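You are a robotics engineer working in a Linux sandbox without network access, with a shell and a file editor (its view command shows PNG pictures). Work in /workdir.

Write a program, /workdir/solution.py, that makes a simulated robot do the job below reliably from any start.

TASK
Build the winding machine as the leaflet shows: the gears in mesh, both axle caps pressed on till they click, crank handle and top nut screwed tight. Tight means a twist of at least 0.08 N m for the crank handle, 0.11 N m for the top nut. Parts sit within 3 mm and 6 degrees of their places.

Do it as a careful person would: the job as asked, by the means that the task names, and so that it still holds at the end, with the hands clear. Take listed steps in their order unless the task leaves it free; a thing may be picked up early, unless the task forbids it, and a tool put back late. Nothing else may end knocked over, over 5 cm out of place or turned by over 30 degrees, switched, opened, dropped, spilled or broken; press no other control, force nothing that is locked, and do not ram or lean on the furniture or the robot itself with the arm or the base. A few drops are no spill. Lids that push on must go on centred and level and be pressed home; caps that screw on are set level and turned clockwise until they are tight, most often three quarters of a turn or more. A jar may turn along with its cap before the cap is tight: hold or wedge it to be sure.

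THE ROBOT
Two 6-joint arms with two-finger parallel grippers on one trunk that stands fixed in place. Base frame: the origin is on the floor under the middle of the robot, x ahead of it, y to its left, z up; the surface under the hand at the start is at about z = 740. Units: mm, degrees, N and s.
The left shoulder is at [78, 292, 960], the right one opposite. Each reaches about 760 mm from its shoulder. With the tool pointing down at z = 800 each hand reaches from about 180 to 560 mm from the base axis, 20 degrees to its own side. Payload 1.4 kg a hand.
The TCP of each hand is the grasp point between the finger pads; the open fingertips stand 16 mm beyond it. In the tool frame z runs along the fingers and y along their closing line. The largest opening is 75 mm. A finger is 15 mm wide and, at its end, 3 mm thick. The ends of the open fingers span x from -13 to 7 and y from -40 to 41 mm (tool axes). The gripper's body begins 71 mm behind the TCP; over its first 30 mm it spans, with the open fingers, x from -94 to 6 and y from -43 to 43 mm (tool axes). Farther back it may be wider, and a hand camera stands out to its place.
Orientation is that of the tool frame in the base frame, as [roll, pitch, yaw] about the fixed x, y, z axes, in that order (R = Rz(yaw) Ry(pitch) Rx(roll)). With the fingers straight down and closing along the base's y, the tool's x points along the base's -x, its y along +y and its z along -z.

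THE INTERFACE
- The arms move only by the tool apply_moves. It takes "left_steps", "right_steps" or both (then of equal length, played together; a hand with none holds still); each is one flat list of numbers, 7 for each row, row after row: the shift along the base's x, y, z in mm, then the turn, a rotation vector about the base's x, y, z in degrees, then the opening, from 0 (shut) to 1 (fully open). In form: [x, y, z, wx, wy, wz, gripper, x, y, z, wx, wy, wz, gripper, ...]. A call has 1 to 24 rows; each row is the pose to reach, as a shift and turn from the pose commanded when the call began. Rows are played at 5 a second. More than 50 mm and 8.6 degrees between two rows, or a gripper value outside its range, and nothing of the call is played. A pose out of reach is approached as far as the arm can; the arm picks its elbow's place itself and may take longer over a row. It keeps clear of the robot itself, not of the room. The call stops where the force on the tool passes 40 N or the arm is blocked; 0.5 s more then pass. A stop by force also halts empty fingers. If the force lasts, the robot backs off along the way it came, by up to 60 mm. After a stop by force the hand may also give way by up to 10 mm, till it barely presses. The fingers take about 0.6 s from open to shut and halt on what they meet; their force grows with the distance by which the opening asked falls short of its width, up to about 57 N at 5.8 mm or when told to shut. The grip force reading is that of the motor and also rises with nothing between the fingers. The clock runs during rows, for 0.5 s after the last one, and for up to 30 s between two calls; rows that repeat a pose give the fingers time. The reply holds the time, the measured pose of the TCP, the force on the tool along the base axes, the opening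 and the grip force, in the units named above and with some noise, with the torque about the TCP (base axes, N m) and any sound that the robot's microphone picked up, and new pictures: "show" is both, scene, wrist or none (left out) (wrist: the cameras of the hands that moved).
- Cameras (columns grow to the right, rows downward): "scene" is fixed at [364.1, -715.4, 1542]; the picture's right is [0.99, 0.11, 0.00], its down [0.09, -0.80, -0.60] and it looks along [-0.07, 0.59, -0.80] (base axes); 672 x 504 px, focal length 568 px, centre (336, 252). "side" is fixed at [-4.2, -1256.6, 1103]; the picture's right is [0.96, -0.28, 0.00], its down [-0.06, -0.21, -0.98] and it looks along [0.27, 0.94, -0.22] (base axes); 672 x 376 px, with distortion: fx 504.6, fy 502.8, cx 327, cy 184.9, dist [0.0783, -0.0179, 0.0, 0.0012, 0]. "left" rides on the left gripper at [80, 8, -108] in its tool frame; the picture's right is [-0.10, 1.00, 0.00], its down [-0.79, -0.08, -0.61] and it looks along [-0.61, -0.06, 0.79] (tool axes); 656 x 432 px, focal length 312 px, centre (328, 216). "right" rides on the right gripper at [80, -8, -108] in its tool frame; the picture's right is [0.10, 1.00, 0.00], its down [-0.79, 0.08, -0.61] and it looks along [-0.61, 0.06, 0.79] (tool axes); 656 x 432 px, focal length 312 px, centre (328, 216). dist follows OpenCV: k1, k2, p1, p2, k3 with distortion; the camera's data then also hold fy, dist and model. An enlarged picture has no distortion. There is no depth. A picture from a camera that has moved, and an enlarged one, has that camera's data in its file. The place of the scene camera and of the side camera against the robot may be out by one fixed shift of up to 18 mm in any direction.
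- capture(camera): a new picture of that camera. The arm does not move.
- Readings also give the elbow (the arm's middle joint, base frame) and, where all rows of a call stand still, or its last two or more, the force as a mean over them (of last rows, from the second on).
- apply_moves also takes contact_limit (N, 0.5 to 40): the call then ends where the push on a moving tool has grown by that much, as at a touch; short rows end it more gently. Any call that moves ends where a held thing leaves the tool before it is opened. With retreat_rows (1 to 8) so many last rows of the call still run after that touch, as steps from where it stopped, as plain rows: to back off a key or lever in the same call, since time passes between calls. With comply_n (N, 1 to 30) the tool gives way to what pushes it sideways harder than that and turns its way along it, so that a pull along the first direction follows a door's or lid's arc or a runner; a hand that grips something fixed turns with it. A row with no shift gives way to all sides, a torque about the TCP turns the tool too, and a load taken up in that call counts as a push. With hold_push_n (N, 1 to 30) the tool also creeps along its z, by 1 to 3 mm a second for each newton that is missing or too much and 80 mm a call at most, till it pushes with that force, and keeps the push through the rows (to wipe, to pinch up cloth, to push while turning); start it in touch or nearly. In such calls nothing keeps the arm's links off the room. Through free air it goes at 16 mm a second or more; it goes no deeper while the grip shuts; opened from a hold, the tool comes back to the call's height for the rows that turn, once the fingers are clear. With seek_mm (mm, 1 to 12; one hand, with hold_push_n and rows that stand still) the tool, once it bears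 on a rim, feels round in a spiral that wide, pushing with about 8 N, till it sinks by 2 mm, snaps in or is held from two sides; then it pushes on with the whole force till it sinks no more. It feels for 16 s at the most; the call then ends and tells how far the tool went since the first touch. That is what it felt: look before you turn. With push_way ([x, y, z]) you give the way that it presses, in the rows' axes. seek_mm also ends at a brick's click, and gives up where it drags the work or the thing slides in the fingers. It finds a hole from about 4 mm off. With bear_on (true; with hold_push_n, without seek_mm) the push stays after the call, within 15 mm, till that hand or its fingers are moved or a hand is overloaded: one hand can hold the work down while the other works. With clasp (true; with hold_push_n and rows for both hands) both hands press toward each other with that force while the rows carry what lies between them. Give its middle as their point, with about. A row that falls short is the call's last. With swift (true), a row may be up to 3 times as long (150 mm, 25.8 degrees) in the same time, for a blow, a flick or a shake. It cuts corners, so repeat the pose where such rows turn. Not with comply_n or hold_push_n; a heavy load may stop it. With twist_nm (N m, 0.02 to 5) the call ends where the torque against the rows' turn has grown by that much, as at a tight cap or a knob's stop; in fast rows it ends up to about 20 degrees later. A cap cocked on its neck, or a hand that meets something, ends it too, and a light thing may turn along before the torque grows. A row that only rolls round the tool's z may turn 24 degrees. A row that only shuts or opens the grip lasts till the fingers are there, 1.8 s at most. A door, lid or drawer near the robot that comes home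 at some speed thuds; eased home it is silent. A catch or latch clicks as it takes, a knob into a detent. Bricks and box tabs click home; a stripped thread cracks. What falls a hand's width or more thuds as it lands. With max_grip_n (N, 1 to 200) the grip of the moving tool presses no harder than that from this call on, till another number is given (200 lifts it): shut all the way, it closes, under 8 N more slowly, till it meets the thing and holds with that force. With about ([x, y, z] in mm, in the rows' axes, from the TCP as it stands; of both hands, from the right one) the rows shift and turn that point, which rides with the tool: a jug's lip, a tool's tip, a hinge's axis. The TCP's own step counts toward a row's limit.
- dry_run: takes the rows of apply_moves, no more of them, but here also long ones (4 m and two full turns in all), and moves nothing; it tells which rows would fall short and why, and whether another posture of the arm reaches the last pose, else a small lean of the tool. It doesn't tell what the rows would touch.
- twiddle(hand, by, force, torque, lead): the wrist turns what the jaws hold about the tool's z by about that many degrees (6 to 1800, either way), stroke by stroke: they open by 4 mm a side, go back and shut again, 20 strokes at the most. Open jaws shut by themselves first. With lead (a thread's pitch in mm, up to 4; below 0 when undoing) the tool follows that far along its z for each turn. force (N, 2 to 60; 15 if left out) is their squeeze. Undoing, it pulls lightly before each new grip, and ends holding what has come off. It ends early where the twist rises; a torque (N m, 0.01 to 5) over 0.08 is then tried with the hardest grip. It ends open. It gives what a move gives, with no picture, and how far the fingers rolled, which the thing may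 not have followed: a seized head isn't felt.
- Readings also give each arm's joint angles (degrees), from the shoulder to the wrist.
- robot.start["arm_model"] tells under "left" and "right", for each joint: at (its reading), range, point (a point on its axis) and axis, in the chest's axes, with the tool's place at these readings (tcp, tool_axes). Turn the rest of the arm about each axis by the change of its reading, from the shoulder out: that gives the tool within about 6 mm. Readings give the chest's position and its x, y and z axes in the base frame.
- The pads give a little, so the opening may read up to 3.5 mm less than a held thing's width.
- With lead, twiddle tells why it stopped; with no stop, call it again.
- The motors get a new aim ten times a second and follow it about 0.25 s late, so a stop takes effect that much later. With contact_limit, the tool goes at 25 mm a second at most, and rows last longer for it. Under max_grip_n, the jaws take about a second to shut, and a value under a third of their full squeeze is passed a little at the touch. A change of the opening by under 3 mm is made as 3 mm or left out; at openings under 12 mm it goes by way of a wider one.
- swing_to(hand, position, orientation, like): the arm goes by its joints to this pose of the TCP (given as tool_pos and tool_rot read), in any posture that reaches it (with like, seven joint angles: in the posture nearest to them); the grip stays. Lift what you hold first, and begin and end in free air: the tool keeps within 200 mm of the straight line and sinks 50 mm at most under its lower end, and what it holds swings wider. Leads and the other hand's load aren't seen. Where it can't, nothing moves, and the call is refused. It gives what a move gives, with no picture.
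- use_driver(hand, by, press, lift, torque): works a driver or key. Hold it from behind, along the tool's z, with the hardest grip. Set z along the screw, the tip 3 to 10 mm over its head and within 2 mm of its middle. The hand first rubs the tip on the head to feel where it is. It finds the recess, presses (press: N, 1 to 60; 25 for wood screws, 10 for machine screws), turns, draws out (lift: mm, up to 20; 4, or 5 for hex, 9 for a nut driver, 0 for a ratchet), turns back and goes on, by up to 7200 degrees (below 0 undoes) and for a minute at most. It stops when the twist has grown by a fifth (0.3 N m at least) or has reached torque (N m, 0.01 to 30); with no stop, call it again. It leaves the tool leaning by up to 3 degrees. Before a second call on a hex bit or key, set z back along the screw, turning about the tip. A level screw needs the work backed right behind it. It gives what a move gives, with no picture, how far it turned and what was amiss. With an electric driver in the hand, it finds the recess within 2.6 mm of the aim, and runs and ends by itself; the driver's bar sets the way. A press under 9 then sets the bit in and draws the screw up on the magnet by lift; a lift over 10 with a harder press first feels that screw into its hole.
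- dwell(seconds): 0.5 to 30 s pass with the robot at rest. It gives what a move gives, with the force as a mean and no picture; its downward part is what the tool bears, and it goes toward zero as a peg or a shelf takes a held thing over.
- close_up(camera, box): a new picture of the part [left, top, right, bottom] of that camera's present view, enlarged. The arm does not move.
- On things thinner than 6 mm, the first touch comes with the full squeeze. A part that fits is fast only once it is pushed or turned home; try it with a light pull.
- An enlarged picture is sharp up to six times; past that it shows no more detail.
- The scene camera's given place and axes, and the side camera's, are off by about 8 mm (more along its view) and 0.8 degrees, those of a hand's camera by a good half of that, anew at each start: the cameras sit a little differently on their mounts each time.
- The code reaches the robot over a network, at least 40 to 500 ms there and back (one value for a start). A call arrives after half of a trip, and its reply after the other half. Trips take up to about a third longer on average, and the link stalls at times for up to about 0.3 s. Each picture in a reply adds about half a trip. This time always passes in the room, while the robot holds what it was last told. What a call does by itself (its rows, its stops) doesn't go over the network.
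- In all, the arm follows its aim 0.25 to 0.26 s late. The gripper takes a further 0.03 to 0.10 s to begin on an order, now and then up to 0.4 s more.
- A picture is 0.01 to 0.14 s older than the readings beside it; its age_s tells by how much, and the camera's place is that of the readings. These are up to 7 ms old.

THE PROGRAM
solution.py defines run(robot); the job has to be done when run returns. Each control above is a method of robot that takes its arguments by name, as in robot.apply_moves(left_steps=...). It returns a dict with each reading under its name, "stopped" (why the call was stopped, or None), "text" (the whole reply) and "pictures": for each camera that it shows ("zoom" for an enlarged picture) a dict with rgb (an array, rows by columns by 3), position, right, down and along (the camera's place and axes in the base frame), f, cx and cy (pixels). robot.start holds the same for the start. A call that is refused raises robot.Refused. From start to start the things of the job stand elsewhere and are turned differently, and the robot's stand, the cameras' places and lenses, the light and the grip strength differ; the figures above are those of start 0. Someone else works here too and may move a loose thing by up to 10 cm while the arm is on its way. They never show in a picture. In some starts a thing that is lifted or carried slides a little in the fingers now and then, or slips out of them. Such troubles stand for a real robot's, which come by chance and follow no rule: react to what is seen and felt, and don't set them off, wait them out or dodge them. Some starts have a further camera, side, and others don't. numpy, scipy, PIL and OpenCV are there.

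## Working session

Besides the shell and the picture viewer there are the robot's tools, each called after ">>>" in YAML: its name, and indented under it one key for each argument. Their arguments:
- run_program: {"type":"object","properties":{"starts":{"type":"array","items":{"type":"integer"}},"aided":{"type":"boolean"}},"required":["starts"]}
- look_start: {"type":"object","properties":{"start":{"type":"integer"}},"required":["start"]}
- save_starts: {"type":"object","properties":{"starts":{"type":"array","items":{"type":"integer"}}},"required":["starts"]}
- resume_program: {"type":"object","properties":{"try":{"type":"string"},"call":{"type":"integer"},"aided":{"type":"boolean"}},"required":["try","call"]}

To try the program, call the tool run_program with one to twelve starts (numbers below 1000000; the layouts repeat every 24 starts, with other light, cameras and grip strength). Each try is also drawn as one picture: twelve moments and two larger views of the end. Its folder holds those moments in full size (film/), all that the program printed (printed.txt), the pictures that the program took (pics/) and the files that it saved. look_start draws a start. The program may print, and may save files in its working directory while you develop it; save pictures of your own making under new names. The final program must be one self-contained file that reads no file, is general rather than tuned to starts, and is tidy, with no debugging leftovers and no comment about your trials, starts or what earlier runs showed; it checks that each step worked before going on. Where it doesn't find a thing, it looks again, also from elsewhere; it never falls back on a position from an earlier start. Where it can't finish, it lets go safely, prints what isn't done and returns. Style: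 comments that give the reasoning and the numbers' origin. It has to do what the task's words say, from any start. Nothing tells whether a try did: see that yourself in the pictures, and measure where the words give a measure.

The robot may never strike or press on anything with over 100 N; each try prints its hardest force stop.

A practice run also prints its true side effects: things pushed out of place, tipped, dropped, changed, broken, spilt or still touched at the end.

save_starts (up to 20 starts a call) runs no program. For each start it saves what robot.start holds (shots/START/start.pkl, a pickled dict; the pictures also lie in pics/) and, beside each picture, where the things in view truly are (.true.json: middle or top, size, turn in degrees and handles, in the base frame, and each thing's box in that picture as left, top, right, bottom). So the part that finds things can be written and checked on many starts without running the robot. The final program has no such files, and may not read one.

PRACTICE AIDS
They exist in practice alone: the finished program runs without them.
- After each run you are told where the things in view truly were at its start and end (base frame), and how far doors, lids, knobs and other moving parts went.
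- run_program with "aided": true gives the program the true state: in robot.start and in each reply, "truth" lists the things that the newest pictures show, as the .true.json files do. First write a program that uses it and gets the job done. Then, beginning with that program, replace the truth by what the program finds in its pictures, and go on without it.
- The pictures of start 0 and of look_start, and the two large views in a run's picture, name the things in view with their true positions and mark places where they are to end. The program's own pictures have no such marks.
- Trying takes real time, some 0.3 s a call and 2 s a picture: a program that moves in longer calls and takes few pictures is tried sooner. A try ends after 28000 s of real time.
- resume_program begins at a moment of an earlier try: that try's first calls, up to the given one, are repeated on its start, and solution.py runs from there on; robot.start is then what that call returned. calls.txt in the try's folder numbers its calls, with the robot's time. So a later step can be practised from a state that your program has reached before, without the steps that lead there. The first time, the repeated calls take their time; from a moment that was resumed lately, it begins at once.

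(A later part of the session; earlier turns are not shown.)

```bash
cd /workdir; cat src/a_math.py src/b_shape.py
```

```text
"""Builds the winding machine in the leaflet's order: spindle gear, idler, large gear, both axle caps, yarn plate,
winding core, top nut, crank handle, yarn guide.

The fits allow under a millimetre, while the arms' readings are millimetres and degrees off. So everything is
measured with the hands' cameras: each part has a model whose edges are fitted to enlarged pictures, and one filter
ties these sightings to the arms' errors. A part is aimed by what one picture shows of it and of its place, and
looked at again after each move. A step that fails is undone as far as needed and begun anew.
"""
import collections
import contextlib
import functools
import itertools

import cv2
import numpy as np
from scipy.spatial.transform import Rotation

UP = np.array([0.0, 0.0, 1.0])
TABLE = 740.0


class Trouble(Exception):
    """A step did not go as planned; the text says what was seen or felt."""


# ---------------------------------------------------------------- poses (4 x 4, mm and degrees)

def rot(v):
    return Rotation.from_rotvec(np.asarray(v, float), degrees=True).as_matrix()


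def rvec(R):
    return Rotation.from_matrix(R).as_rotvec(degrees=True)


def unit(v):
    return np.asarray(v, float) / (np.linalg.norm(v) + 1e-12)


def pose(p=(0, 0, 0), R=np.eye(3)):
    T = np.eye(4)
    T[:3, :3], T[:3, 3] = R, p
    return T


def inv(T):
    return pose(-T[:3, :3].T @ T[:3, 3], T[:3, :3].T)


def apply(T, P):
    return np.asarray(P, float) @ T[:3, :3].T + T[:3, 3]


def spin(deg):
    return pose(R=rot([0, 0, deg]))


def raised(T, mm):
    return pose([0, 0, mm]) @ T


def heading(v):
    return float(np.degrees(np.arctan2(v[1], v[0])))


def wrap(deg, period=360.0):
    return (deg + period / 2) % period - period / 2


def angle(a, b):
    return float(np.degrees(np.arccos(np.clip(unit(a) @ unit(b), -1, 1))))


def tip_onto(a, b):
    """The shortest turn that lays direction a onto b."""
    axis = np.cross(a, b)
    return rot(unit(axis if axis.any() else np.cross(a, [1, 0.3, 0])) * angle(a, b))


def twist(T):
    """How far a pose is turned about its z axis, once that axis is set upright."""
    return heading(tip_onto(T[:3, 2], UP) @ T[:3, 0])


def nudge(T, x, pivot):
    """T shifted by x[:3] and turned by x[3:] about the pivot."""
    R = rot(x[3:])
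    return pose(pivot - R @ pivot + x[:3], R) @ T


def gap6(T, T0, point=(0, 0, 0)):
    """The nudge that takes T0 to T, told at a point of their own frame."""
    return np.r_[apply(T, point) - apply(T0, point), rvec(T[:3, :3] @ T0[:3, :3].T)]


def between(A, B, t):
    return nudge(A, gap6(B, A) * t, A[:3, 3])


def spread(mm, deg):
    return np.diag(np.r_[np.broadcast_to(mm, 3), np.broadcast_to(deg, 3)].astype(float) ** 2)


# ---------------------------------------------------------------- the arms' geometry

SIDE = {"left": 1.0, "right": -1.0}
# Joint ranges from arm_model; the elbow is kept 25 degrees short of straight, where it loses control.
LOW = np.array([-148.0, -88, 25, -88, 2, -118])
HIGH = np.array([173.0, 118, 175, 88, 178, 118])
UPPER_ARM, FOREARM, FOREARM_BEND = 264.0, np.hypot(245, 60), np.arctan2(60, 245)


def tool(p, yaw=0.0, lean=0.0):
    """Fingers down, closing level. Yaw 0 has the camera on the robot's side; a positive lean
    points the fingers away from the camera."""
    return pose(p, rot([0, 0, yaw]) @ rot([0, -lean, 0]) @ np.diag([-1.0, 1, -1]))


def links(hand, q):
    """The tool's pose, and a point on each joint's axis and its direction. The numbers are those
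    of arm_model with all joints turned back to zero."""
    s = SIDE[hand]
    points = np.array([[60, 0, 960], [80, 0, 960], [80, 0, 1224], [20, 0, 1469], [20, 0, 1543],
                       [20, 0, 1543]]) + [0, 300 * s, 0]
    axes = np.array([[0, 0, -s], [0, 1, 0], [0, 1, 0], [0, 1, 0], [-s, 0, 0], [0, 1, 0]])
    M = np.eye(4)
    for i, R in enumerate(rot(axes * np.asarray(q)[:, None])):
        step = pose(points[i] - R @ points[i], R)
        points[i], axes[i] = apply(M, points[i]), M[:3, :3] @ axes[i]
        M = M @ step
    return M @ pose([64, 133.7 * s, 1543], np.array([[1, 0, 0], [0, 0, -s], [0, s, 0]])), points, axes


def fk(hand, q):
    return links(hand, q)[0]


def jacobian(hand, q, point):
    """Shift of a point that rides on the tool (mm) and turn (degrees) per degree of each joint."""
    _, points, axes = links(hand, q)
    return np.vstack([np.radians(np.cross(axes, point - points)).T, axes.T])


def ik(hand, T):
    """Joint angles with the elbow up, for one pose or a stack. Out of reach, the elbow reads straight."""
    s = SIDE[hand]
    x, z = T[..., :3, 0], T[..., :3, 2]
    wrist = T[..., :3, 3] - 44 * x - 166.3 * z - [60, 300 * s, 960]
    swing = np.arctan2(wrist[..., 1], wrist[..., 0])
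    out = np.stack([np.cos(swing), np.sin(swing), 0 * swing], -1)
    pitch = (np.arctan2((z * out).sum(-1), z[..., 2]) + np.pi / 4) % (2 * np.pi) - np.pi / 4
    r = (wrist * out).sum(-1) - 20 - 74 * np.sin(pitch)
    h = wrist[..., 2] - 74 * np.cos(pitch)
    bend = np.arccos(np.clip((r * r + h * h - UPPER_ARM ** 2 - FOREARM ** 2) / (2 * UPPER_ARM * FOREARM), -1, 1))
    shoulder = np.arctan2(r, h) - np.arctan2(FOREARM * np.sin(bend), UPPER_ARM + FOREARM * np.cos(bend))
    elbow = bend + FOREARM_BEND
    flap = np.arccos(np.clip(-s * (z * np.cross(UP, out)).sum(-1), -1, 1))
    x0 = np.cos(pitch)[..., None] * out - np.sin(pitch)[..., None] * UP
    roll = -s * np.arctan2((np.cross(x0, x) * z).sum(-1), (x0 * x).sum(-1))
    return np.degrees(np.stack([-s * swing, shoulder, elbow, pitch - shoulder - elbow, flap, roll], -1))


def leeway(q):
    """Degrees left to the nearest joint's end; below zero the pose is out of reach."""
    return np.minimum(q - LOW, HIGH - q).min(-1)


def hand_distance(P, gap):
    """Distance of points (tool frame) from the fingers, the rail, the motor and the camera on its
    stalk. The outline comes from the task's figures and from pictures of one hand by the other."""
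    x, y, z = P[..., 0], np.abs(P[..., 1]), P[..., 2]
    back = np.interp(z, [-50, -39, -21, 1.6, 15], [-95, -66, -42, -16, -5])
    thick = np.interp(z, [-50, -40, -13, 15], [22, 17.5, 7.3, 3])

    def box(*d):
        d = np.stack(d)
        return np.linalg.norm(np.maximum(d, 0), axis=0) + np.minimum(d.max(0), 0)

    return np.minimum.reduce([
        box(np.maximum(x - 7, 0.65 * (back - x)), np.maximum(gap / 2 - y, y - gap / 2 - thick),
            np.maximum(z - 15.5, -72 - z)),
        box(np.abs(x + 44) - 51, y - 50, np.abs(z + 72) - 13),
        box(np.hypot(x + 44, y) - 29, np.abs(z + 140) - 60),
        box(np.abs(x + 82) - 13, y - 16, np.abs(z + 95) - 12),
        box(np.abs(x - 30) - 50, y - 12, np.abs(z + 118) - 5),
        np.sqrt((x - 87) ** 2 + np.maximum(y - 8, 0) ** 2 + (z + 117) ** 2) - 17])
from a_math import *

# ---------------------------------------------------------------- solids and their visible edges


class Lathe:
    """A round solid, or a hole, from its (radius, height) profile; smooth lists rings without a crease."""

    def __init__(self, profile, at=(0, 0), hole=False, smooth=()):
        self.r, self.z = np.array(profile, float).T
        self.z = self.z + 1e-6 * np.arange(len(self.z))
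        self.at, self.hole, self.smooth = np.array([*at, 0.0]), hole, smooth

    def inside(self, P, m):
        r, z = np.hypot(P[..., 0] - self.at[0], P[..., 1] - self.at[1]), P[..., 2]
        pick = np.minimum if m > 0 else np.maximum
        wall = pick(np.interp(z - m, self.z, self.r), np.interp(z + m, self.z, self.r))
        return (r < wall - m) & (z > self.z[0] + m) & (z < self.z[-1] - m)

    def edges(self, eye, step):
        e = eye - self.at
        for i, (r, z) in enumerate(zip(self.r, self.z)):
            a = np.linspace(0, 2 * np.pi, int(np.clip(2 * np.pi * r / step, 16, 120)), endpoint=False)
            if i in self.smooth:
                # A ring without a crease shows only as an outline, where just one of its two faces is in view.
                out = e[0] * np.cos(a) + e[1] * np.sin(a) - r
                faces = [out * h > (e[2] - z) * dr for dr, h in zip(np.diff(self.r), np.diff(self.z))]
                a = a[faces[max(i - 1, 0)] != faces[min(i, len(faces) - 1)]]
            yield np.c_[r * np.cos(a), r * np.sin(a), z + 0 * a] + self.at, np.c_[-np.sin(a), np.cos(a), 0 * a]
        for r, z, dr, h in zip(self.r, self.z, np.diff(self.r), np.diff(self.z)):
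            if h < max(1.4, 0.8 * step) or self.hole:
                continue
            # The outline of a cone is where the eye lies in its tangent plane.
            c = (r + dr / h * (e[2] - z)) / (np.hypot(e[0], e[1]) + 1e-6)
            if abs(c) < 0.97:
                n = int(np.clip(h / step, 1, 40))
                for a in np.arctan2(e[1], e[0]) + np.arccos(c) * np.array([1, -1]):
                    out = np.array([np.cos(a), np.sin(a), 0])
                    line = out * dr + UP * h
                    yield (self.at + out * r + UP * z + (np.arange(n)[:, None] + 0.5) / n * line,
                           np.tile(unit(line), (n, 1)))


class Prism:
    """An upright solid, or a hole, whose outline is star-shaped about its middle."""

    def __init__(self, outline, z0, z1, at=(0, 0), hole=False, rims=(0, 1), posts=True):
        self.outline, self.z, self.at = np.array(outline, float), (z0, z1), np.array([*at, 0.0])
        self.hole, self.rims, self.posts = hole, rims, posts
        t = np.linspace(0, 1, 200, endpoint=False)[None, :, None]
        p = (self.outline[:, None] * (1 - t) + np.roll(self.outline, -1, 0)[:, None] * t).reshape(-1, 2)
        self.wall = np.interp(np.linspace(-np.pi, np.pi, 5761), np.arctan2(p[:, 1], p[:, 0]), np.hypot(*p.T),
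                              period=2 * np.pi)

    def inside(self, P, m):
        x, y, z = P[..., 0] - self.at[0], P[..., 1] - self.at[1], P[..., 2]
        wall = self.wall[np.rint((np.arctan2(y, x) / np.pi + 1) * 2880).astype(int)]
        return (np.hypot(x, y) < wall - 2 * m) & (z > self.z[0] + m) & (z < self.z[1] - m)

    def edges(self, eye, step):
        d = np.roll(self.outline, -1, 0) - self.outline
        length = np.hypot(*d.T)
        n = np.clip(np.round(length / step), 1, 60).astype(int)
        i = np.repeat(np.arange(len(n)), n)
        t = (np.arange(len(i)) - np.repeat(np.cumsum(n) - n, n) + 0.5) / n[i]
        for rim in self.rims:
            yield (np.c_[self.outline[i] + t[:, None] * d[i], self.z[rim] + 0 * t] + self.at,
                   np.c_[d[i] / length[i, None], 0 * t])
        if self.posts:
            k = int(np.clip((self.z[1] - self.z[0]) / step, 1, 30))
            z = self.z[0] + (np.arange(k) + 0.5) / k * (self.z[1] - self.z[0])
            P = np.c_[np.repeat(self.outline, k, 0), np.tile(z, len(d))] + self.at
            yield P, np.tile(UP, (len(P), 1))


class Bar:
    """An upright box whose edges are rounded: only its outline shows sharply."""
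    hole = False

    def __init__(self, a, b, z0, z1, rounding):
        self.mid, self.rounding = UP * (z0 + z1) / 2, rounding
        self.half = np.array([a, b, z1 - z0]) / 2 - rounding

    def inside(self, P, m):
        return np.linalg.norm(np.maximum(np.abs(P - self.mid) - self.half, 0), axis=-1) < self.rounding - m

    def edges(self, eye, step):
        axes = np.eye(3)
        for along, i, j in ((0, 1, 2), (1, 2, 0), (2, 0, 1)):
            n = int(np.clip(2 * self.half[along] / step, 1, 60))
            for a, b in ((1, 1), (1, -1), (-1, 1), (-1, -1)):
                corner = self.mid + (a * axes[i] + b * axes[j]) * self.half
                out = unit(np.cross(axes[along], eye - corner))
                if out[i] * a * out[j] * b > -0.05:
                    out = out * np.sign(out[i] * a + out[j] * b)
                    t = (2 * np.arange(n)[:, None] + 1) / n - 1
                    yield corner + out * self.rounding + t * axes[along] * self.half, np.tile(axes[along], (n, 1))


class Eyelet:
    """A wire ring that stands in the y-z plane."""
    hole = False

    def __init__(self, height, radius, wire):
        self.mid, self.radius, self.wire = UP * height, radius, wire

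    def inside(self, P, m):
        return np.hypot(np.hypot(P[..., 1], P[..., 2] - self.mid[2]) - self.radius, P[..., 0]) < self.wire - m

    def edges(self, eye, step):
        a = np.linspace(0, 2 * np.pi, int(np.clip(2 * np.pi * self.radius / step, 12, 60)), endpoint=False)
        P = self.mid + self.radius * np.c_[0 * a, np.cos(a), np.sin(a)]
        along = np.c_[0 * a, -np.sin(a), np.cos(a)]
        side = np.cross(along, eye - P)
        side *= self.wire / (np.linalg.norm(side, axis=1)[:, None] + 1e-9)
        yield P + side, along
        yield P - side, along


def sight_lines(P, eye, lo, hi, steps):
    """Which lines from the points to the eye cross a box, and points along them inside it."""
    d = eye - P
    with np.errstate(divide="ignore", invalid="ignore"):
        a, b = (lo - P) / d, (hi - P) / d
    t0 = np.maximum(np.nanmax(np.minimum(a, b), 1), 0)
    t1 = np.minimum(np.nanmin(np.maximum(a, b), 1), 1)
    k = t1 > t0
    return k, P[k, None] + (t0[k, None] + (t1 - t0)[k, None] * steps)[..., None] * d[k, None]


class Shape:
    """Solids and holes about one axis. It looks the same after a turn by period (0: after any turn)."""

    def __init__(self, *solids, period=0):
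        self.solids, self.period = solids, period
        self.corners = np.vstack([p for s in solids for eye in np.eye(3)[:2] * 1e3 for p, _ in s.edges(eye, 6)])
        self.lo, self.hi = self.corners.min(0), self.corners.max(0)
        self.mid = np.array([0, 0, (self.lo[2] + self.hi[2]) / 2])
        self.radius = np.linalg.norm(self.corners - self.mid, axis=1).max()
        self._skin = None

    def inside(self, P, m=0.12):
        out = np.all((P > self.lo - 1) & (P < self.hi + 1), -1)
        Q = P[out]
        hit = np.zeros(len(Q), bool)
        for s in self.solids:
            hit = hit & ~s.inside(Q, -m) if s.hole else hit | s.inside(Q, m)
        out[out] = hit
        return out

    def skin(self):
        """Points a few millimetres apart all over it, for telling how near the hand comes."""
        if self._skin is None:
            step = float(np.clip(self.radius / 10, 3, 7))
            grid = np.stack(np.meshgrid(*[np.linspace(a, b, int((b - a) / step) + 2) for a, b in
                                          zip(self.lo, self.hi)]), -1).reshape(-1, 3)
            grid = grid[self.inside(grid, -0.3)]
            bare = ~(self.inside(grid + UP * step) & self.inside(grid - UP * step))
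            sides = [p for s in self.solids for eye in ([1e3, 0, 0], [0, 1e3, 0])
                     for p, _ in s.edges(np.array(eye), step)]
            P = np.vstack([grid[bare]] + sides)
            self._skin = P[np.unique(np.rint(P / step * 1.5), axis=0, return_index=True)[1]]
        return self._skin

    def hides(self, P, eye):
        k, Q = sight_lines(P, eye, self.lo, self.hi, np.linspace(0.05, 1, 28) ** 1.8)
        k[k] = self.inside(Q).any(1)
        return k

    def edges(self, eye, step):
        P, V = map(np.vstack, zip(*[e for s in self.solids for e in s.edges(eye, step)]))
        seen = ~self.hides(P, eye)
        return P[seen], V[seen]


class Fingers:
    """The fingers as their own camera sees them: a chain of edges in the tool frame, for a shut hand."""
    chain = np.array([(7.18, 17.53, -40), (6.27, 7.28, -13.31), (5.78, 2.73, 14.13), (5.78, 0, 14.13),
                      (1.27, 0, 14.17), (-4.94, 0, 14.04), (-16.07, 0, 1.6), (-46.15, 0, -45)])
    mid, radius, period = np.zeros(3), 60.0, 360

    def __init__(self):
        self.gap = 75.0

    def hides(self, P, eye):
        k, Q = sight_lines(P, eye, np.array([-100, -65, -85]), np.array([10, 65, 18]), np.linspace(0.01, 1, 40) ** 1.5)
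        k[k] = (hand_distance(Q, self.gap) < 0.8).any(1)
        return k

    def edges(self, eye, step):
        P, V = [], []
        for side in (1, -1):
            chain = (self.chain + [0, self.gap / 2, 0]) * [1, side, 1]
            for a, b in zip(chain, chain[1:]):
                t = np.linspace(0.12, 0.88, max(2, int(np.linalg.norm(b - a) / step)))[:, None]
                P.append(a + (b - a) * t)
                V.append(unit(b - a) + 0 * t)
        return np.vstack(P), np.vstack(V)


def rect(a, b):
    return [(a / 2, -b / 2), (a / 2, b / 2), (-a / 2, b / 2), (-a / 2, -b / 2)]


# ---------------------------------------------------------------- fitting a shape to a picture's edges

class Picture:
    def __init__(self, data):
        self.rgb, self.f = data["rgb"], data["f"]
        self.centre = np.array([data["cx"], data["cy"]]) - 0.5
        self.size = np.array(self.rgb.shape[1::-1])
        self.blurred = {}

    def pixels(self, P):
        return self.centre + self.f * P[..., :2] / np.maximum(P[..., 2:], 1)

    def shows(self, P):
        u = self.pixels(P)
        return (P[:, 2] > 30) & np.all((u > 3) & (u < self.size - 4), 1)

    def smooth(self, sigma):
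        """Brightness and two colour differences; wood on green differs more in colour than in brightness."""
        if sigma not in self.blurred:
            mix = np.array([[0.33, 0.34, 0.33], [1.5, -1.5, 0], [0.5, 0.5, -1]], np.float32)
            self.blurred[sigma] = cv2.transform(cv2.GaussianBlur(self.rgb.astype(np.float32), (0, 0), sigma), mix)
        return self.blurred[sigma]

    def edges_near(self, u, normal, reach):
        """The three strongest edges across each model edge: offsets in pixels, and contrasts."""
        sigma = 0.7 if reach < 7 else 1.2 if reach < 16 else 2.2
        n = np.ceil(1.5 * reach / sigma) + 1
        d = np.arange(-n, n + 1) * sigma / 1.5
        along, v = np.c_[normal[:, 1], -normal[:, 0]] * sigma * 2, 0
        for k in (-1, 0, 1):
            g = ((u + k * along)[:, None] + d[None, :, None] * normal[:, None]).astype(np.float32)
            v = v + cv2.remap(self.smooth(sigma), g[..., 0], g[..., 1], cv2.INTER_CUBIC,
                              borderMode=cv2.BORDER_REPLICATE) / 3
        slope = np.linalg.norm(v[:, 2:] - v[:, :-2], axis=2) / (v[..., :1].mean(1) + 15)
        a, b, c = slope[:, :-2], slope[:, 1:-1], slope[:, 2:]
        peak = np.where((b > a) & (b >= c), b, 0)
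        offset = d[2:-2] + sigma / 1.5 * np.clip(0.5 * (a - c) / np.minimum(a - 2 * b + c, -1e-6), -0.5, 0.5)
        best = np.argsort(-peak, 1)[:, :3]
        return np.take_along_axis(offset, best, 1), np.take_along_axis(peak, best, 1)


def visible_edges(shape, T, pic, others=(), spacing=7):
    """Edge points and their directions in the camera's frame; others are (shape, pose) that may hide them."""
    depth = max(60, apply(T, shape.mid)[2])
    P, V = shape.edges(inv(T)[:3, 3], max(0.7, spacing * depth / pic.f))
    P, V = apply(T, P), V @ T[:3, :3].T
    k = pic.shows(P)
    for other, where in others:
        back = inv(where)
        k[k] = ~other.hides(apply(back, P[k]), back[:3, 3])
    return P[k], V[k]


def edge_slopes(pic, P, V, pivot):
    """The edges' normals in the picture, and their pixels along these per mm and degree of a nudge."""
    t = V[:, :2] - P[:, :2] * V[:, 2:] / P[:, 2:]
    normal = np.c_[-t[:, 1], t[:, 0]] / (np.linalg.norm(t, axis=1)[:, None] + 1e-9)
    g = pic.f / P[:, 2:] * np.c_[normal, -(normal * P[:, :2]).sum(1) / P[:, 2]]
    return normal, np.c_[g, np.radians(np.cross(P - pivot, g))]


def fit(shape, T, pic, expected, cov, others=(), reaches=(6, 3, 1.5, 0.8)):
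    """Refines T, a pose in the camera's frame, searching ever less far (mm) for the edges.
    Gives the pose, the share of the edges that were found, its covariance and the edge points' count."""
    info = np.linalg.inv(cov)
    for mm in reaches:
        pivot = apply(T, shape.mid)
        P, V = visible_edges(shape, T, pic, others)
        if len(P) < 12:
            return T, 0.0, cov, len(P)
        normal, J = edge_slopes(pic, P, V, pivot)
        reach = float(np.clip(mm * pic.f / np.median(P[:, 2]), 2.5, 45))
        offset, contrast = pic.edges_near(pic.pixels(P), normal, reach)
        # A contrast of 0.035 is about twice the pictures' grain.
        trust = contrast ** 2 / (contrast ** 2 + 0.035 ** 2) * (1 + contrast / (contrast[:, :1] + 1e-9)) / 2
        x, x0 = np.zeros(6), gap6(T, expected, shape.mid)
        for narrowing in (0.7, 0.5, 0.4, 0.3, 0.25, 0.2, 0.2):
            s = max(narrowing * reach, 0.6)
            w = trust * np.exp(-0.5 * ((offset - (J @ x)[:, None]) / s) ** 2)
            w = w / (w.sum(1)[:, None] + 0.15) / (2 * s) ** 2
            H = J.T @ (J * w.sum(1)[:, None]) + info
            x = np.linalg.solve(H, J.T @ (w * offset).sum(1) - info @ x0)
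        T = nudge(T, x, pivot)
    miss = (offset - (J @ x)[:, None]) / max(0.9, 0.25 * reach)
    return T, float((trust * np.exp(-0.5 * miss ** 2)).max(1).mean()), np.linalg.inv(H), len(P)
```

```bash
cd /workdir; cat src/c_world.py src/d_arm.py
```

```text
from b_shape import *

# ---------------------------------------------------------------- what is known about arms and things


class Belief:
    """One Kalman filter over both arms' errors and the poses of all things. The arms' readings are some
    degrees off, so each sighting of a thing that stands still also calibrates the arm that saw it."""

    def __init__(self):
        self.P = np.zeros((0, 0))
        self.members = []

    def enrol(self, member, sigma):
        n, k = len(self.P), len(sigma)
        self.P = np.pad(self.P, (0, k))
        self.P[n:, n:] = np.diag(np.square(sigma))
        self.members.append(member)
        return slice(n, n + k)

    def transform(self, at, rows, noise):
        """Makes the errors at this place a linear mix of all present errors, plus new noise."""
        self.P[at] = rows @ self.P
        self.P[:, at] = self.P @ rows.T
        self.P[at, at] += noise

    def learn(self, J, prior, shift, posterior):
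        """Takes in that the quantity J x, known to within prior, was found shifted and known better."""
        gain = self.P @ J.T @ np.linalg.inv(prior)
        self.P -= gain @ (prior - posterior) @ gain.T
        self.P = (self.P + self.P.T) / 2
        step = gain @ shift
        for m in self.members:
            m.correct(step[m.at])


def carried(turn, lever):
    """How a nudge in axes turned by turn, about a pivot at -lever from a point, moves that point."""
    J = np.kron(np.eye(2), turn)
    J[:3, 3:] = np.radians(np.cross(turn.T, lever)).T
    return J


class Thing:
    """A rigid thing that rests on the table (no parent), on another thing, or in a hand."""

    def __init__(self, belief, name, shape):
        self.belief, self.name, self.shape = belief, name, shape
        self.parent, self.local, self.known = None, pose(), False
        self.at = belief and belief.enrol(self, np.zeros(6))

    @property
    def pose(self):
        return self.local if self.parent is None else self.parent.pose @ self.local

    @property
    def mid(self):
        return apply(self.pose, self.shape.mid)

    def correct(self, step):
        self.local = nudge(self.local, step, apply(self.local, self.shape.mid))

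    def slopes(self, point):
        """How all errors in the filter shift a point that rides on this thing, and turn it."""
        if self.parent is None:
            J, frame = np.zeros((6, len(self.belief.P))), np.eye(3)
        else:
            J, frame = self.parent.slopes(point), self.parent.pose[:3, :3]
        J[:, self.at] += carried(frame, point - self.mid)
        return J

    def put(self, local, cov, parent=None):
        """Starts afresh from this pose in the parent's frame."""
        self.parent, self.local, self.known = parent, local, True
        self.belief.transform(self.at, np.zeros((6, len(self.belief.P))), cov)

    def hand_to(self, parent, cov):
        """From now on it moves with another parent; cov is how far it may shift in the change."""
        T, J = self.pose, self.slopes(self.mid)
        if parent is not None:
            J = np.kron(np.eye(2), parent.pose[:3, :3].T) @ (J - parent.slopes(self.mid))
            T = inv(parent.pose) @ T
        self.parent, self.local = parent, T
        self.belief.transform(self.at, J, cov)

    def equate(self, twin):
        """Takes in that another thing's pose, found apart from this one's, is the same."""
        J, floor = self.slopes(self.mid) - twin.slopes(self.mid), spread(0.5, 0.1)
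        self.belief.learn(J, J @ self.belief.P @ J.T + floor, gap6(twin.pose, self.pose, self.shape.mid), floor)

    def loosen(self, cov):
        self.belief.P[self.at, self.at] += cov

    def seen_from(self, camera):
        """Its pose in the camera's frame, that pose's slopes and its covariance. The added floor is what
        edges can't tell: above all its distance, which follows from an outline that is 0.13 mm in doubt."""
        mid, T = self.mid, inv(camera.pose) @ self.pose
        J = np.kron(np.eye(2), camera.pose[:3, :3].T) @ (self.slopes(mid) - camera.slopes(mid))
        sight = apply(T, self.shape.mid)
        floor = spread(0.08, 0.08 + 3 / self.shape.radius)
        floor[:3, :3] += np.outer(sight, sight) * (0.002 + 0.13 / self.shape.radius) ** 2
        return T, J, J @ self.belief.P @ J.T + floor

from c_world import *

# ---------------------------------------------------------------- moving one arm

# A joint trails its command by [1, load, direction, direction * |load|] . weights (degrees; load in N m).
# These are the weights that friction usually gives, and how far each move's end may teach them to differ.
LAG = np.c_[np.zeros((6, 2)), [0.58, 0.42, 0.67, 1.0, 0.98, 1.0], [0, 0.14, 0.1, 0, 0, 0]]
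LAG_RANGE = np.array([0.4, 0.25, 0.45, 0.15])
# Behind its motor a joint bends (degrees per N m) and has play (degrees to each side).
BENDING = np.array([0, 0.09, 0.16, 0.7, 0.8, 0])
PLAY = np.array([0.16, 0.08, 0.08, 0.08, 0.08, 0.08])
WANDER = np.array([0.06, 0.07, 0.07, 0.09, 0.09, 0.09])  # what this model leaves unexplained, degrees
STIFFNESS = np.radians([80, 80, 80, 10, 10, 10])  # N m per degree between command and joint
PAD = np.array([0, 0, 9.0])  # the point between the pads that takes a part, 6.5 mm from the fingertips


class Stopped(Trouble):
    """The robot ended a move by itself."""


def gravity_torques(hand, q):
    """N m on each joint from upper arm, forearm, wrist and hand, taken as 0.5, 0.7, 0.35 and 0.9 kg."""
    T, points, axes = links(hand, q)
    centres = np.array([(points[1] + points[2]) / 2, (points[2] + points[3]) / 2, points[4], apply(T, [-44, 0, -105])])
    kg = np.array([0.5, 0.7, 0.35, 0.9])
    return np.array([-0.00981 * kg[n:] @ np.cross(centres[n:] - p, UP) @ a
                     for n, p, a in zip((0, 0, 1, 2, 3, 3), points, axes)])


def camera_pose(data):
    u, _, v = np.linalg.svd(np.array([data["right"], data["down"], data["along"]]).T)
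    return pose(data["position"], u @ v)


class Arm:
    def __init__(self, robot, hand, belief):
        self.robot, self.hand, self.belief = robot, hand, belief
        # Errors: six joint offsets, bendings, plays and wanders, and the shoulder's place.
        self.errors = np.r_[np.zeros(6), BENDING, PLAY, np.zeros(9)]
        self.at = belief.enrol(self, np.r_[0.7, 1.2, 1.2, 2.5, 2, 2, 0.4 * BENDING, 0.4 * PLAY, WANDER, 0, 0, 0])
        self.way, self.q, self.clicked, self.pushing, self.watching = np.zeros(6), None, False, 0.0, None
        # Over the table the TCP is read right to some millimetres, which ties the shoulder to the joints' errors.
        usual = tool([380, 250 * SIDE[hand], 850])
        undo = -jacobian(hand, ik(hand, usual), usual[:3, 3])[:3] @ self.error_terms(ik(hand, usual))
        self.errors[24:] = undo @ self.errors[:24]
        belief.transform(slice(self.at.stop - 3, self.at.stop), undo @ np.eye(len(belief.P))[self.at][:24],
                         np.eye(3) * 5 ** 2)
        self.fingers = Thing(belief, "fingers", Fingers())
        self.fingers.put(pose(), spread(0, 0), self)
        self.note(robot.start)
        self.aim, self.opening, self.synced, self.held = fk(hand, self.q), 1.0, False, None
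        self.mount = inv(self.reading(robot.start)) @ camera_pose(robot.start["pictures"][hand])
        self.camera = Thing(belief, "camera", Fingers())
        self.camera.put(self.mount, spread(4, 0.5), self)
        self.lag = LAG.copy()
        self.lag_cov = np.tile(np.diag([0.1, 0.05, 0.15, 0.04]) ** 2, (6, 1, 1))
        self.kick = np.full((6, 2), 1.5)

    # -- where it is

    def reading(self, reply):
        R = Rotation.from_euler("xyz", reply[self.hand + "_tool_rot"], degrees=True).as_matrix()
        return pose(reply[self.hand + "_tool_pos"], R)

    def note(self, reply):
        """Takes the joint angles from a reply, sharpened by the tool's position, which has finer digits."""
        q, T = np.delete(reply[self.hand + "_joint angles"], 2), self.reading(reply)
        J = jacobian(self.hand, q, T[:3, 3]) / np.array([0.1] * 3 + [0.05] * 3)[:, None]
        miss = gap6(T, fk(self.hand, q)) / np.array([0.1] * 3 + [0.05] * 3)
        self.arrive(q + np.linalg.solve(J.T @ J + np.eye(6) / 0.05 ** 2, J.T @ miss))
        self.fingers.shape.gap = self.gap = reply[self.hand + "_finger_gap"]
        sounds = [line for line in reply["text"].splitlines() if "heard" in line]
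        self.clicked |= any("snap" in line or "click" in line for line in sounds)
        self.reply = reply

    def arrive(self, q):
        """The wander of the joints is forgotten over some 25 degrees of travel."""
        moved = np.zeros(6) if self.q is None else q - self.q
        self.q, self.way = q, np.clip(self.way + moved / PLAY * (np.abs(moved) > 0.05), -1, 1)
        keep = np.exp(-np.linalg.norm(moved) / 25)
        at = slice(self.at.start + 18, self.at.start + 24)
        self.errors[18:24] *= keep
        self.belief.transform(at, keep * np.eye(len(self.belief.P))[at], np.diag((1 - keep ** 2) * WANDER ** 2))
        self.correct(0)

    def error_terms(self, q):
        return np.hstack([np.eye(6), np.diag(gravity_torques(self.hand, q)), np.diag(-self.way), np.eye(6)])

    def true_pose(self, q):
        return pose(self.errors[24:]) @ fk(self.hand, q + self.error_terms(q) @ self.errors[:24])

    def joints_for(self, T):
        q = true = ik(self.hand, pose(-self.errors[24:]) @ T)
        for _ in range(2):
            q = true - self.error_terms(q) @ self.errors[:24]
        return q

    def solve(self, Ts):
        """The same for a stack of poses, with the arm taken to sag as it does now."""
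        return ik(self.hand, pose(-self.errors[24:]) @ Ts) - self.error_terms(self.q) @ self.errors[:24]

    def correct(self, step):
        self.errors = self.errors + step
        self.pose = self.true_pose(self.q)

    def slopes(self, point):
        J, terms = np.zeros((6, len(self.belief.P))), self.error_terms(self.q)
        J[:, self.at] = np.c_[jacobian(self.hand, self.q + terms @ self.errors[:24], point) @ terms, np.eye(6, 3)]
        return J

    # -- commands

    def send(self, commands, opening=None, **options):
        """Plays joint commands, a row each; steps too long for a row are split."""
        self.opening = self.opening if opening is None else float(np.clip(opening, 0, 1))
        poses = [self.aim]
        for q in commands:
            T, last = fk(self.hand, np.clip(q, LOW - [0, 0, 5, 0, 0, 0], HIGH)), poses[-1]
            step = gap6(T, last)
            n = int(max(np.linalg.norm(step[:3]) / 48, np.linalg.norm(step[3:]) / 8.3)) + 1
            poses += [between(last, T, (i + 1) / n) for i in range(n)]
        for i in range(1, len(poses), 24):
            rows = [float(x) for T in poses[i:i + 24] for x in (*gap6(T, self.aim), self.opening)]
            reply = self.robot.apply_moves(**{self.hand + "_steps": rows}, **options)
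            self.aim = poses[i:i + 24][-1]
            self.heed(reply)

    def heed(self, reply):
        self.note(reply)
        if reply["stopped"]:
            self.sync()
            raise Stopped(f"the {self.hand} arm was {reply['stopped'].split(';')[0]}")

    def sync(self, q=None):
        """Rows count from the commanded pose, which a stop or the robot's own pressing leaves some 15 mm in
        doubt. Only swing_to sets it outright; a swing to where the arm is doesn't move it."""
        self.aim = fk(self.hand, self.command(np.clip(self.q if q is None else q, LOW + 2, HIGH - 2)))
        self.synced, self.pushing = False, 0.0
        with contextlib.suppress(self.robot.Refused):
            self.note(self.robot.swing_to(
                hand=self.hand, position=self.aim[:3, 3].tolist(),
                orientation=Rotation.from_matrix(self.aim[:3, :3]).as_euler("xyz", degrees=True).tolist()))
            self.synced = True

    def lag_terms(self, q, direction):
        load = gravity_torques(self.hand, q)
        return np.c_[np.ones(6), load, direction + 0 * load, direction * np.abs(load)]

    def command(self, q, direction=0.0):
        """The command that holds the joints at q: mid-way in their friction, or just pulling them along."""
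        return q + (self.lag_terms(q, direction) * self.lag).sum(1)

    def follow(self, path, free=True, extra=0.0, relax=True, **options):
        """Takes the joints along the path, a row for each point, leading each by its friction."""
        direction, run, commands, last = np.zeros(6), np.zeros(6), [], self.q
        for q in path:
            direction = np.clip(direction + (q - last) / 0.15, -1, 1)
            run = np.where(run * (q - last) < 0, 0, run) + q - last
            commands.append(self.command(q, direction) + extra)
            last = q
        self.send(commands + commands[-1:] + [self.command(last) + extra] * relax, **options)
        short = np.linalg.norm(gap6(fk(self.hand, last), fk(self.hand, self.q)) * [1, 1, 1, 3, 3, 3])
        if short > 25:
            self.sync()
            raise Stopped(f"the {self.hand} arm fell {short:.0f} mm short")
        if free and self.synced:
            for j, terms in enumerate(self.lag_terms(last, direction)):
                if abs(run[j]) > 0.8:
                    C = self.lag_cov[j] + np.diag([0.02, 0.003, 0.02, 0.003]) ** 2
                    gain = C @ terms / (terms @ C @ terms + 0.16 ** 2)
                    # An unnoticed touch must not pass for friction, hence the limits.
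                    miss = np.clip(last[j] - self.q[j], -0.6, 0.6)
                    self.lag[j] = np.clip(self.lag[j] + gain * miss, LAG[j] - LAG_RANGE, LAG[j] + LAG_RANGE)
                    self.lag_cov[j] = C - np.outer(gain, terms @ C)

    @staticmethod
    def eased(steps):
        """Shares of a way for about this many full steps, with a slow start and a slower end."""
        n = int(np.ceil(1.4 * steps)) + 2
        return np.sin(np.pi / 2 * np.arange(1, n + 1) / n) ** 2

    def travel(self, q, pace):
        """Straight in joint space; pace is in mm a row."""
        step = gap6(fk(self.hand, q), fk(self.hand, self.q))
        steps = max(np.linalg.norm(step[:3]), 5.5 * np.linalg.norm(step[3:])) / pace
        self.follow([self.q + t * (q - self.q) for t in self.eased(steps)])

    def line(self, T, pace=12.0, about=(0, 0, 0), **how):
        """Takes a point of the tool frame along a straight line."""
        A, B = self.pose @ pose(about), T @ pose(about)
        step = gap6(B, A)
        steps = max(np.linalg.norm(step[:3]), 3 * np.linalg.norm(step[3:])) / pace
        poses = [between(A, B, t) @ inv(pose(about)) for t in self.eased(steps)]
        self.follow([self.joints_for(P) for P in poses], **how)

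    def rise(self, mm, pace=8.0):
        """Straight up, or as far as the arm reaches."""
        heights = np.linspace(0, mm, int(mm / 5) + 2)
        reached = np.cumprod(leeway(self.solve(np.array([raised(self.pose, z) for z in heights[1:]]))) > -3)
        self.line(raised(self.pose, heights[reached.sum()]), pace, PAD, free=False)

    def dipped(self, T, mm, point=(0, 0, 0)):
        """T after the shoulder alone has lowered this point of the tool by mm."""
        q = self.joints_for(T)
        q[1] -= mm / jacobian(self.hand, q, apply(T, point))[2, 1]
        return self.true_pose(q)

    def dip(self, mm, point=(0, 0, 0), tolerance=1.0):
        """Lowers by the shoulder alone. The other joints stay stuck in their friction, so the aim holds."""
        shoulder, lever = np.eye(6)[1], jacobian(self.hand, self.q, apply(self.pose, point))[2, 1]
        goal, lead = self.q[1] - mm / lever, 0.0
        for _ in range(3):
            step = goal - self.q[1]
            if step * np.sign(mm) * -lever < tolerance:
                break
            path = [self.q + t * step * shoulder for t in self.eased(abs(step * lever) / 2.5)]
            self.follow(path, False, lead * shoulder)
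            lead += 0.6 * (goal - self.q[1])

    def trim(self, T, point=(0, 0, 0), tolerance=0.3, rolling=False):
        """Brings a point of the tool onto the arc along which the shoulder will take it to its place in T.
        A stuck joint jumps 0.4 degrees once it breaks loose, so the light wrist joints are given kicks of
        one row instead: beyond about 1.5 times their friction they move 0.45 degrees per degree more."""
        joints = [3, 4, 5] if rolling else [3, 4]
        for _ in range(6):
            miss, J = gap6(T, self.pose, point), jacobian(self.hand, self.q, apply(self.pose, point))
            rows = [0, 1, 2, 5] if rolling else [0, 1, 2]
            A = J[np.ix_(rows, joints + [1])]
            want = np.linalg.solve(A.T @ A + 0.02 * np.eye(len(rows)), A.T @ miss[rows])[:-1]
            off = np.abs(want) * np.maximum(np.linalg.norm(J[:3, joints], axis=0), 0.7)
            if np.linalg.norm(off) < tolerance:
                break
            if np.abs(want).max() > 4:
                raise Trouble(f"the {self.hand} arm is far off its aim")
            if np.abs(want).max() > 0.8:
                self.follow([self.q + np.eye(6)[joints].T @ want * t for t in (0.5, 0.8, 1)])
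                continue
            active = [(j, w) for j, w, o in zip(joints, want, off) if o > 0.55 * tolerance]
            before, rest = self.q, self.command(self.q)
            friction, kick = self.command(self.q, 1.0) - rest, np.zeros(6)
            for j, w in active:
                kick[j] = np.sign(w) * (self.kick[j, int(w > 0)] * friction[j] + 0.85 * abs(w) / 0.45)
            self.send([rest, rest + kick, rest])
            for j, w in active:
                short = 0.85 * abs(w) - np.sign(w) * (self.q[j] - before[j])
                side = j, int(w > 0)
                self.kick[side] = np.clip(self.kick[side] + np.clip(0.6 * short / friction[j], -0.15, 0.15), 1.2, 1.8)

    def grip(self, gap, newtons=200.0):
        """A row that does nothing else lasts until the fingers have arrived."""
        self.opening = float(np.clip(gap / 75, 0, 1))
        self.heed(self.robot.apply_moves(**{self.hand + "_steps": [0.0] * 6 + [self.opening]}, max_grip_n=newtons))

    def loosen(self, square_degrees):
        """Contact bends the arm behind its motors by an amount that no reading shows."""
        at = slice(self.at.start + 18, self.at.start + 24)
        self.belief.P[at, at] += square_degrees * np.diag([0.5, 0.5, 0.7, 1, 1, 1]) ** 2

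    def pull(self, T, point):
        """The level force at a point of the tool that has bent the two soft wrist joints away from the pose T.
        Their friction, worth up to 2 N, comes on top of it."""
        levers = np.degrees(jacobian(self.hand, self.q, apply(self.pose, point))[:2, 3:5]) / 1000
        return np.r_[np.linalg.lstsq(levers.T, (STIFFNESS * (self.q - self.joints_for(T)))[3:5], rcond=0.2)[0], 0]

    def push(self, q, point, newtons):
        """Presses down at a point of the tool, which at the joint angles q just bears on the work. Each joint
        is led by what that force would bend it, so that the point neither slides nor tips. Beyond 11 degrees
        of lead the robot takes the arm for blocked, so its own pressing adds the rest. sync has to follow."""
        torque = -np.degrees(jacobian(self.hand, q, apply(fk(self.hand, q), point))[2]) / 1000
        lead = torque * (1 / STIFFNESS + BENDING)
        hold, led = self.command(q, np.clip(torque / 0.05, -1, 1)), min(newtons, 8.8 / np.abs(lead).max())
        if led > self.pushing:
            self.send([hold + lead * n for n in np.r_[np.linspace(self.pushing, led, 5)[1:], led]])
            self.pushing = led
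        if newtons > led + 2:
            self.note(self.robot.apply_moves(**{self.hand + "_steps": ([0.0] * 6 + [self.opening]) * 10},
                                             hold_push_n=min(newtons + 4, 30), push_way=[0, 0, -1]))

    def rub(self, point, newtons, roll):
        """Bears with 2 N on a point of the tool while the wrist wipes it to and fro in all directions with
        a force too small to shift the base, and rolls by up to these degrees. A part on its opening's rim slips in."""
        q = self.q
        levers = np.degrees(jacobian(self.hand, q, apply(self.pose, point))[:3]) / 1000
        # Periods (in rows) that share no measure, so that the wipes take all directions in turn.
        waves = np.sin(2 * np.pi * np.arange(46)[:, None] / [7, 9.7, 15])
        wipes = np.c_[0 * waves, newtons * waves[:, :2] @ levers[:2, 3:5], roll * STIFFNESS[5] * waves[:, 2]]
        bearing = -2.0 * levers[2]
        self.send([self.command(q, np.clip(np.r_[bearing[:3], wipe[3:]] / 0.05, -1, 1))
                   + (bearing + wipe) * (1 / STIFFNESS + BENDING) for wipe in wipes])
        self.send([self.command(self.q)])

    def turn(self, axis, G, start, end, **how):
        """Takes the grasp G round the z axis of a pose, some 8 degrees a row, with a soft start and end."""
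        shares = np.cumsum([0.4] + [1] * int(abs(end - start) / 8) + [0.4])
        self.follow([self.joints_for(axis @ spin(start + (end - start) * s / shares[-1]) @ G) for s in shares], **how)

    def picture(self, box=(0, 0, 656, 432)):
        data = self.robot.close_up(camera=self.hand, box=[float(x) for x in box])["pictures"]["zoom"]
        self.arrive((self.q + ik(self.hand, camera_pose(data) @ inv(self.mount))) / 2)
        return Picture(data)
```

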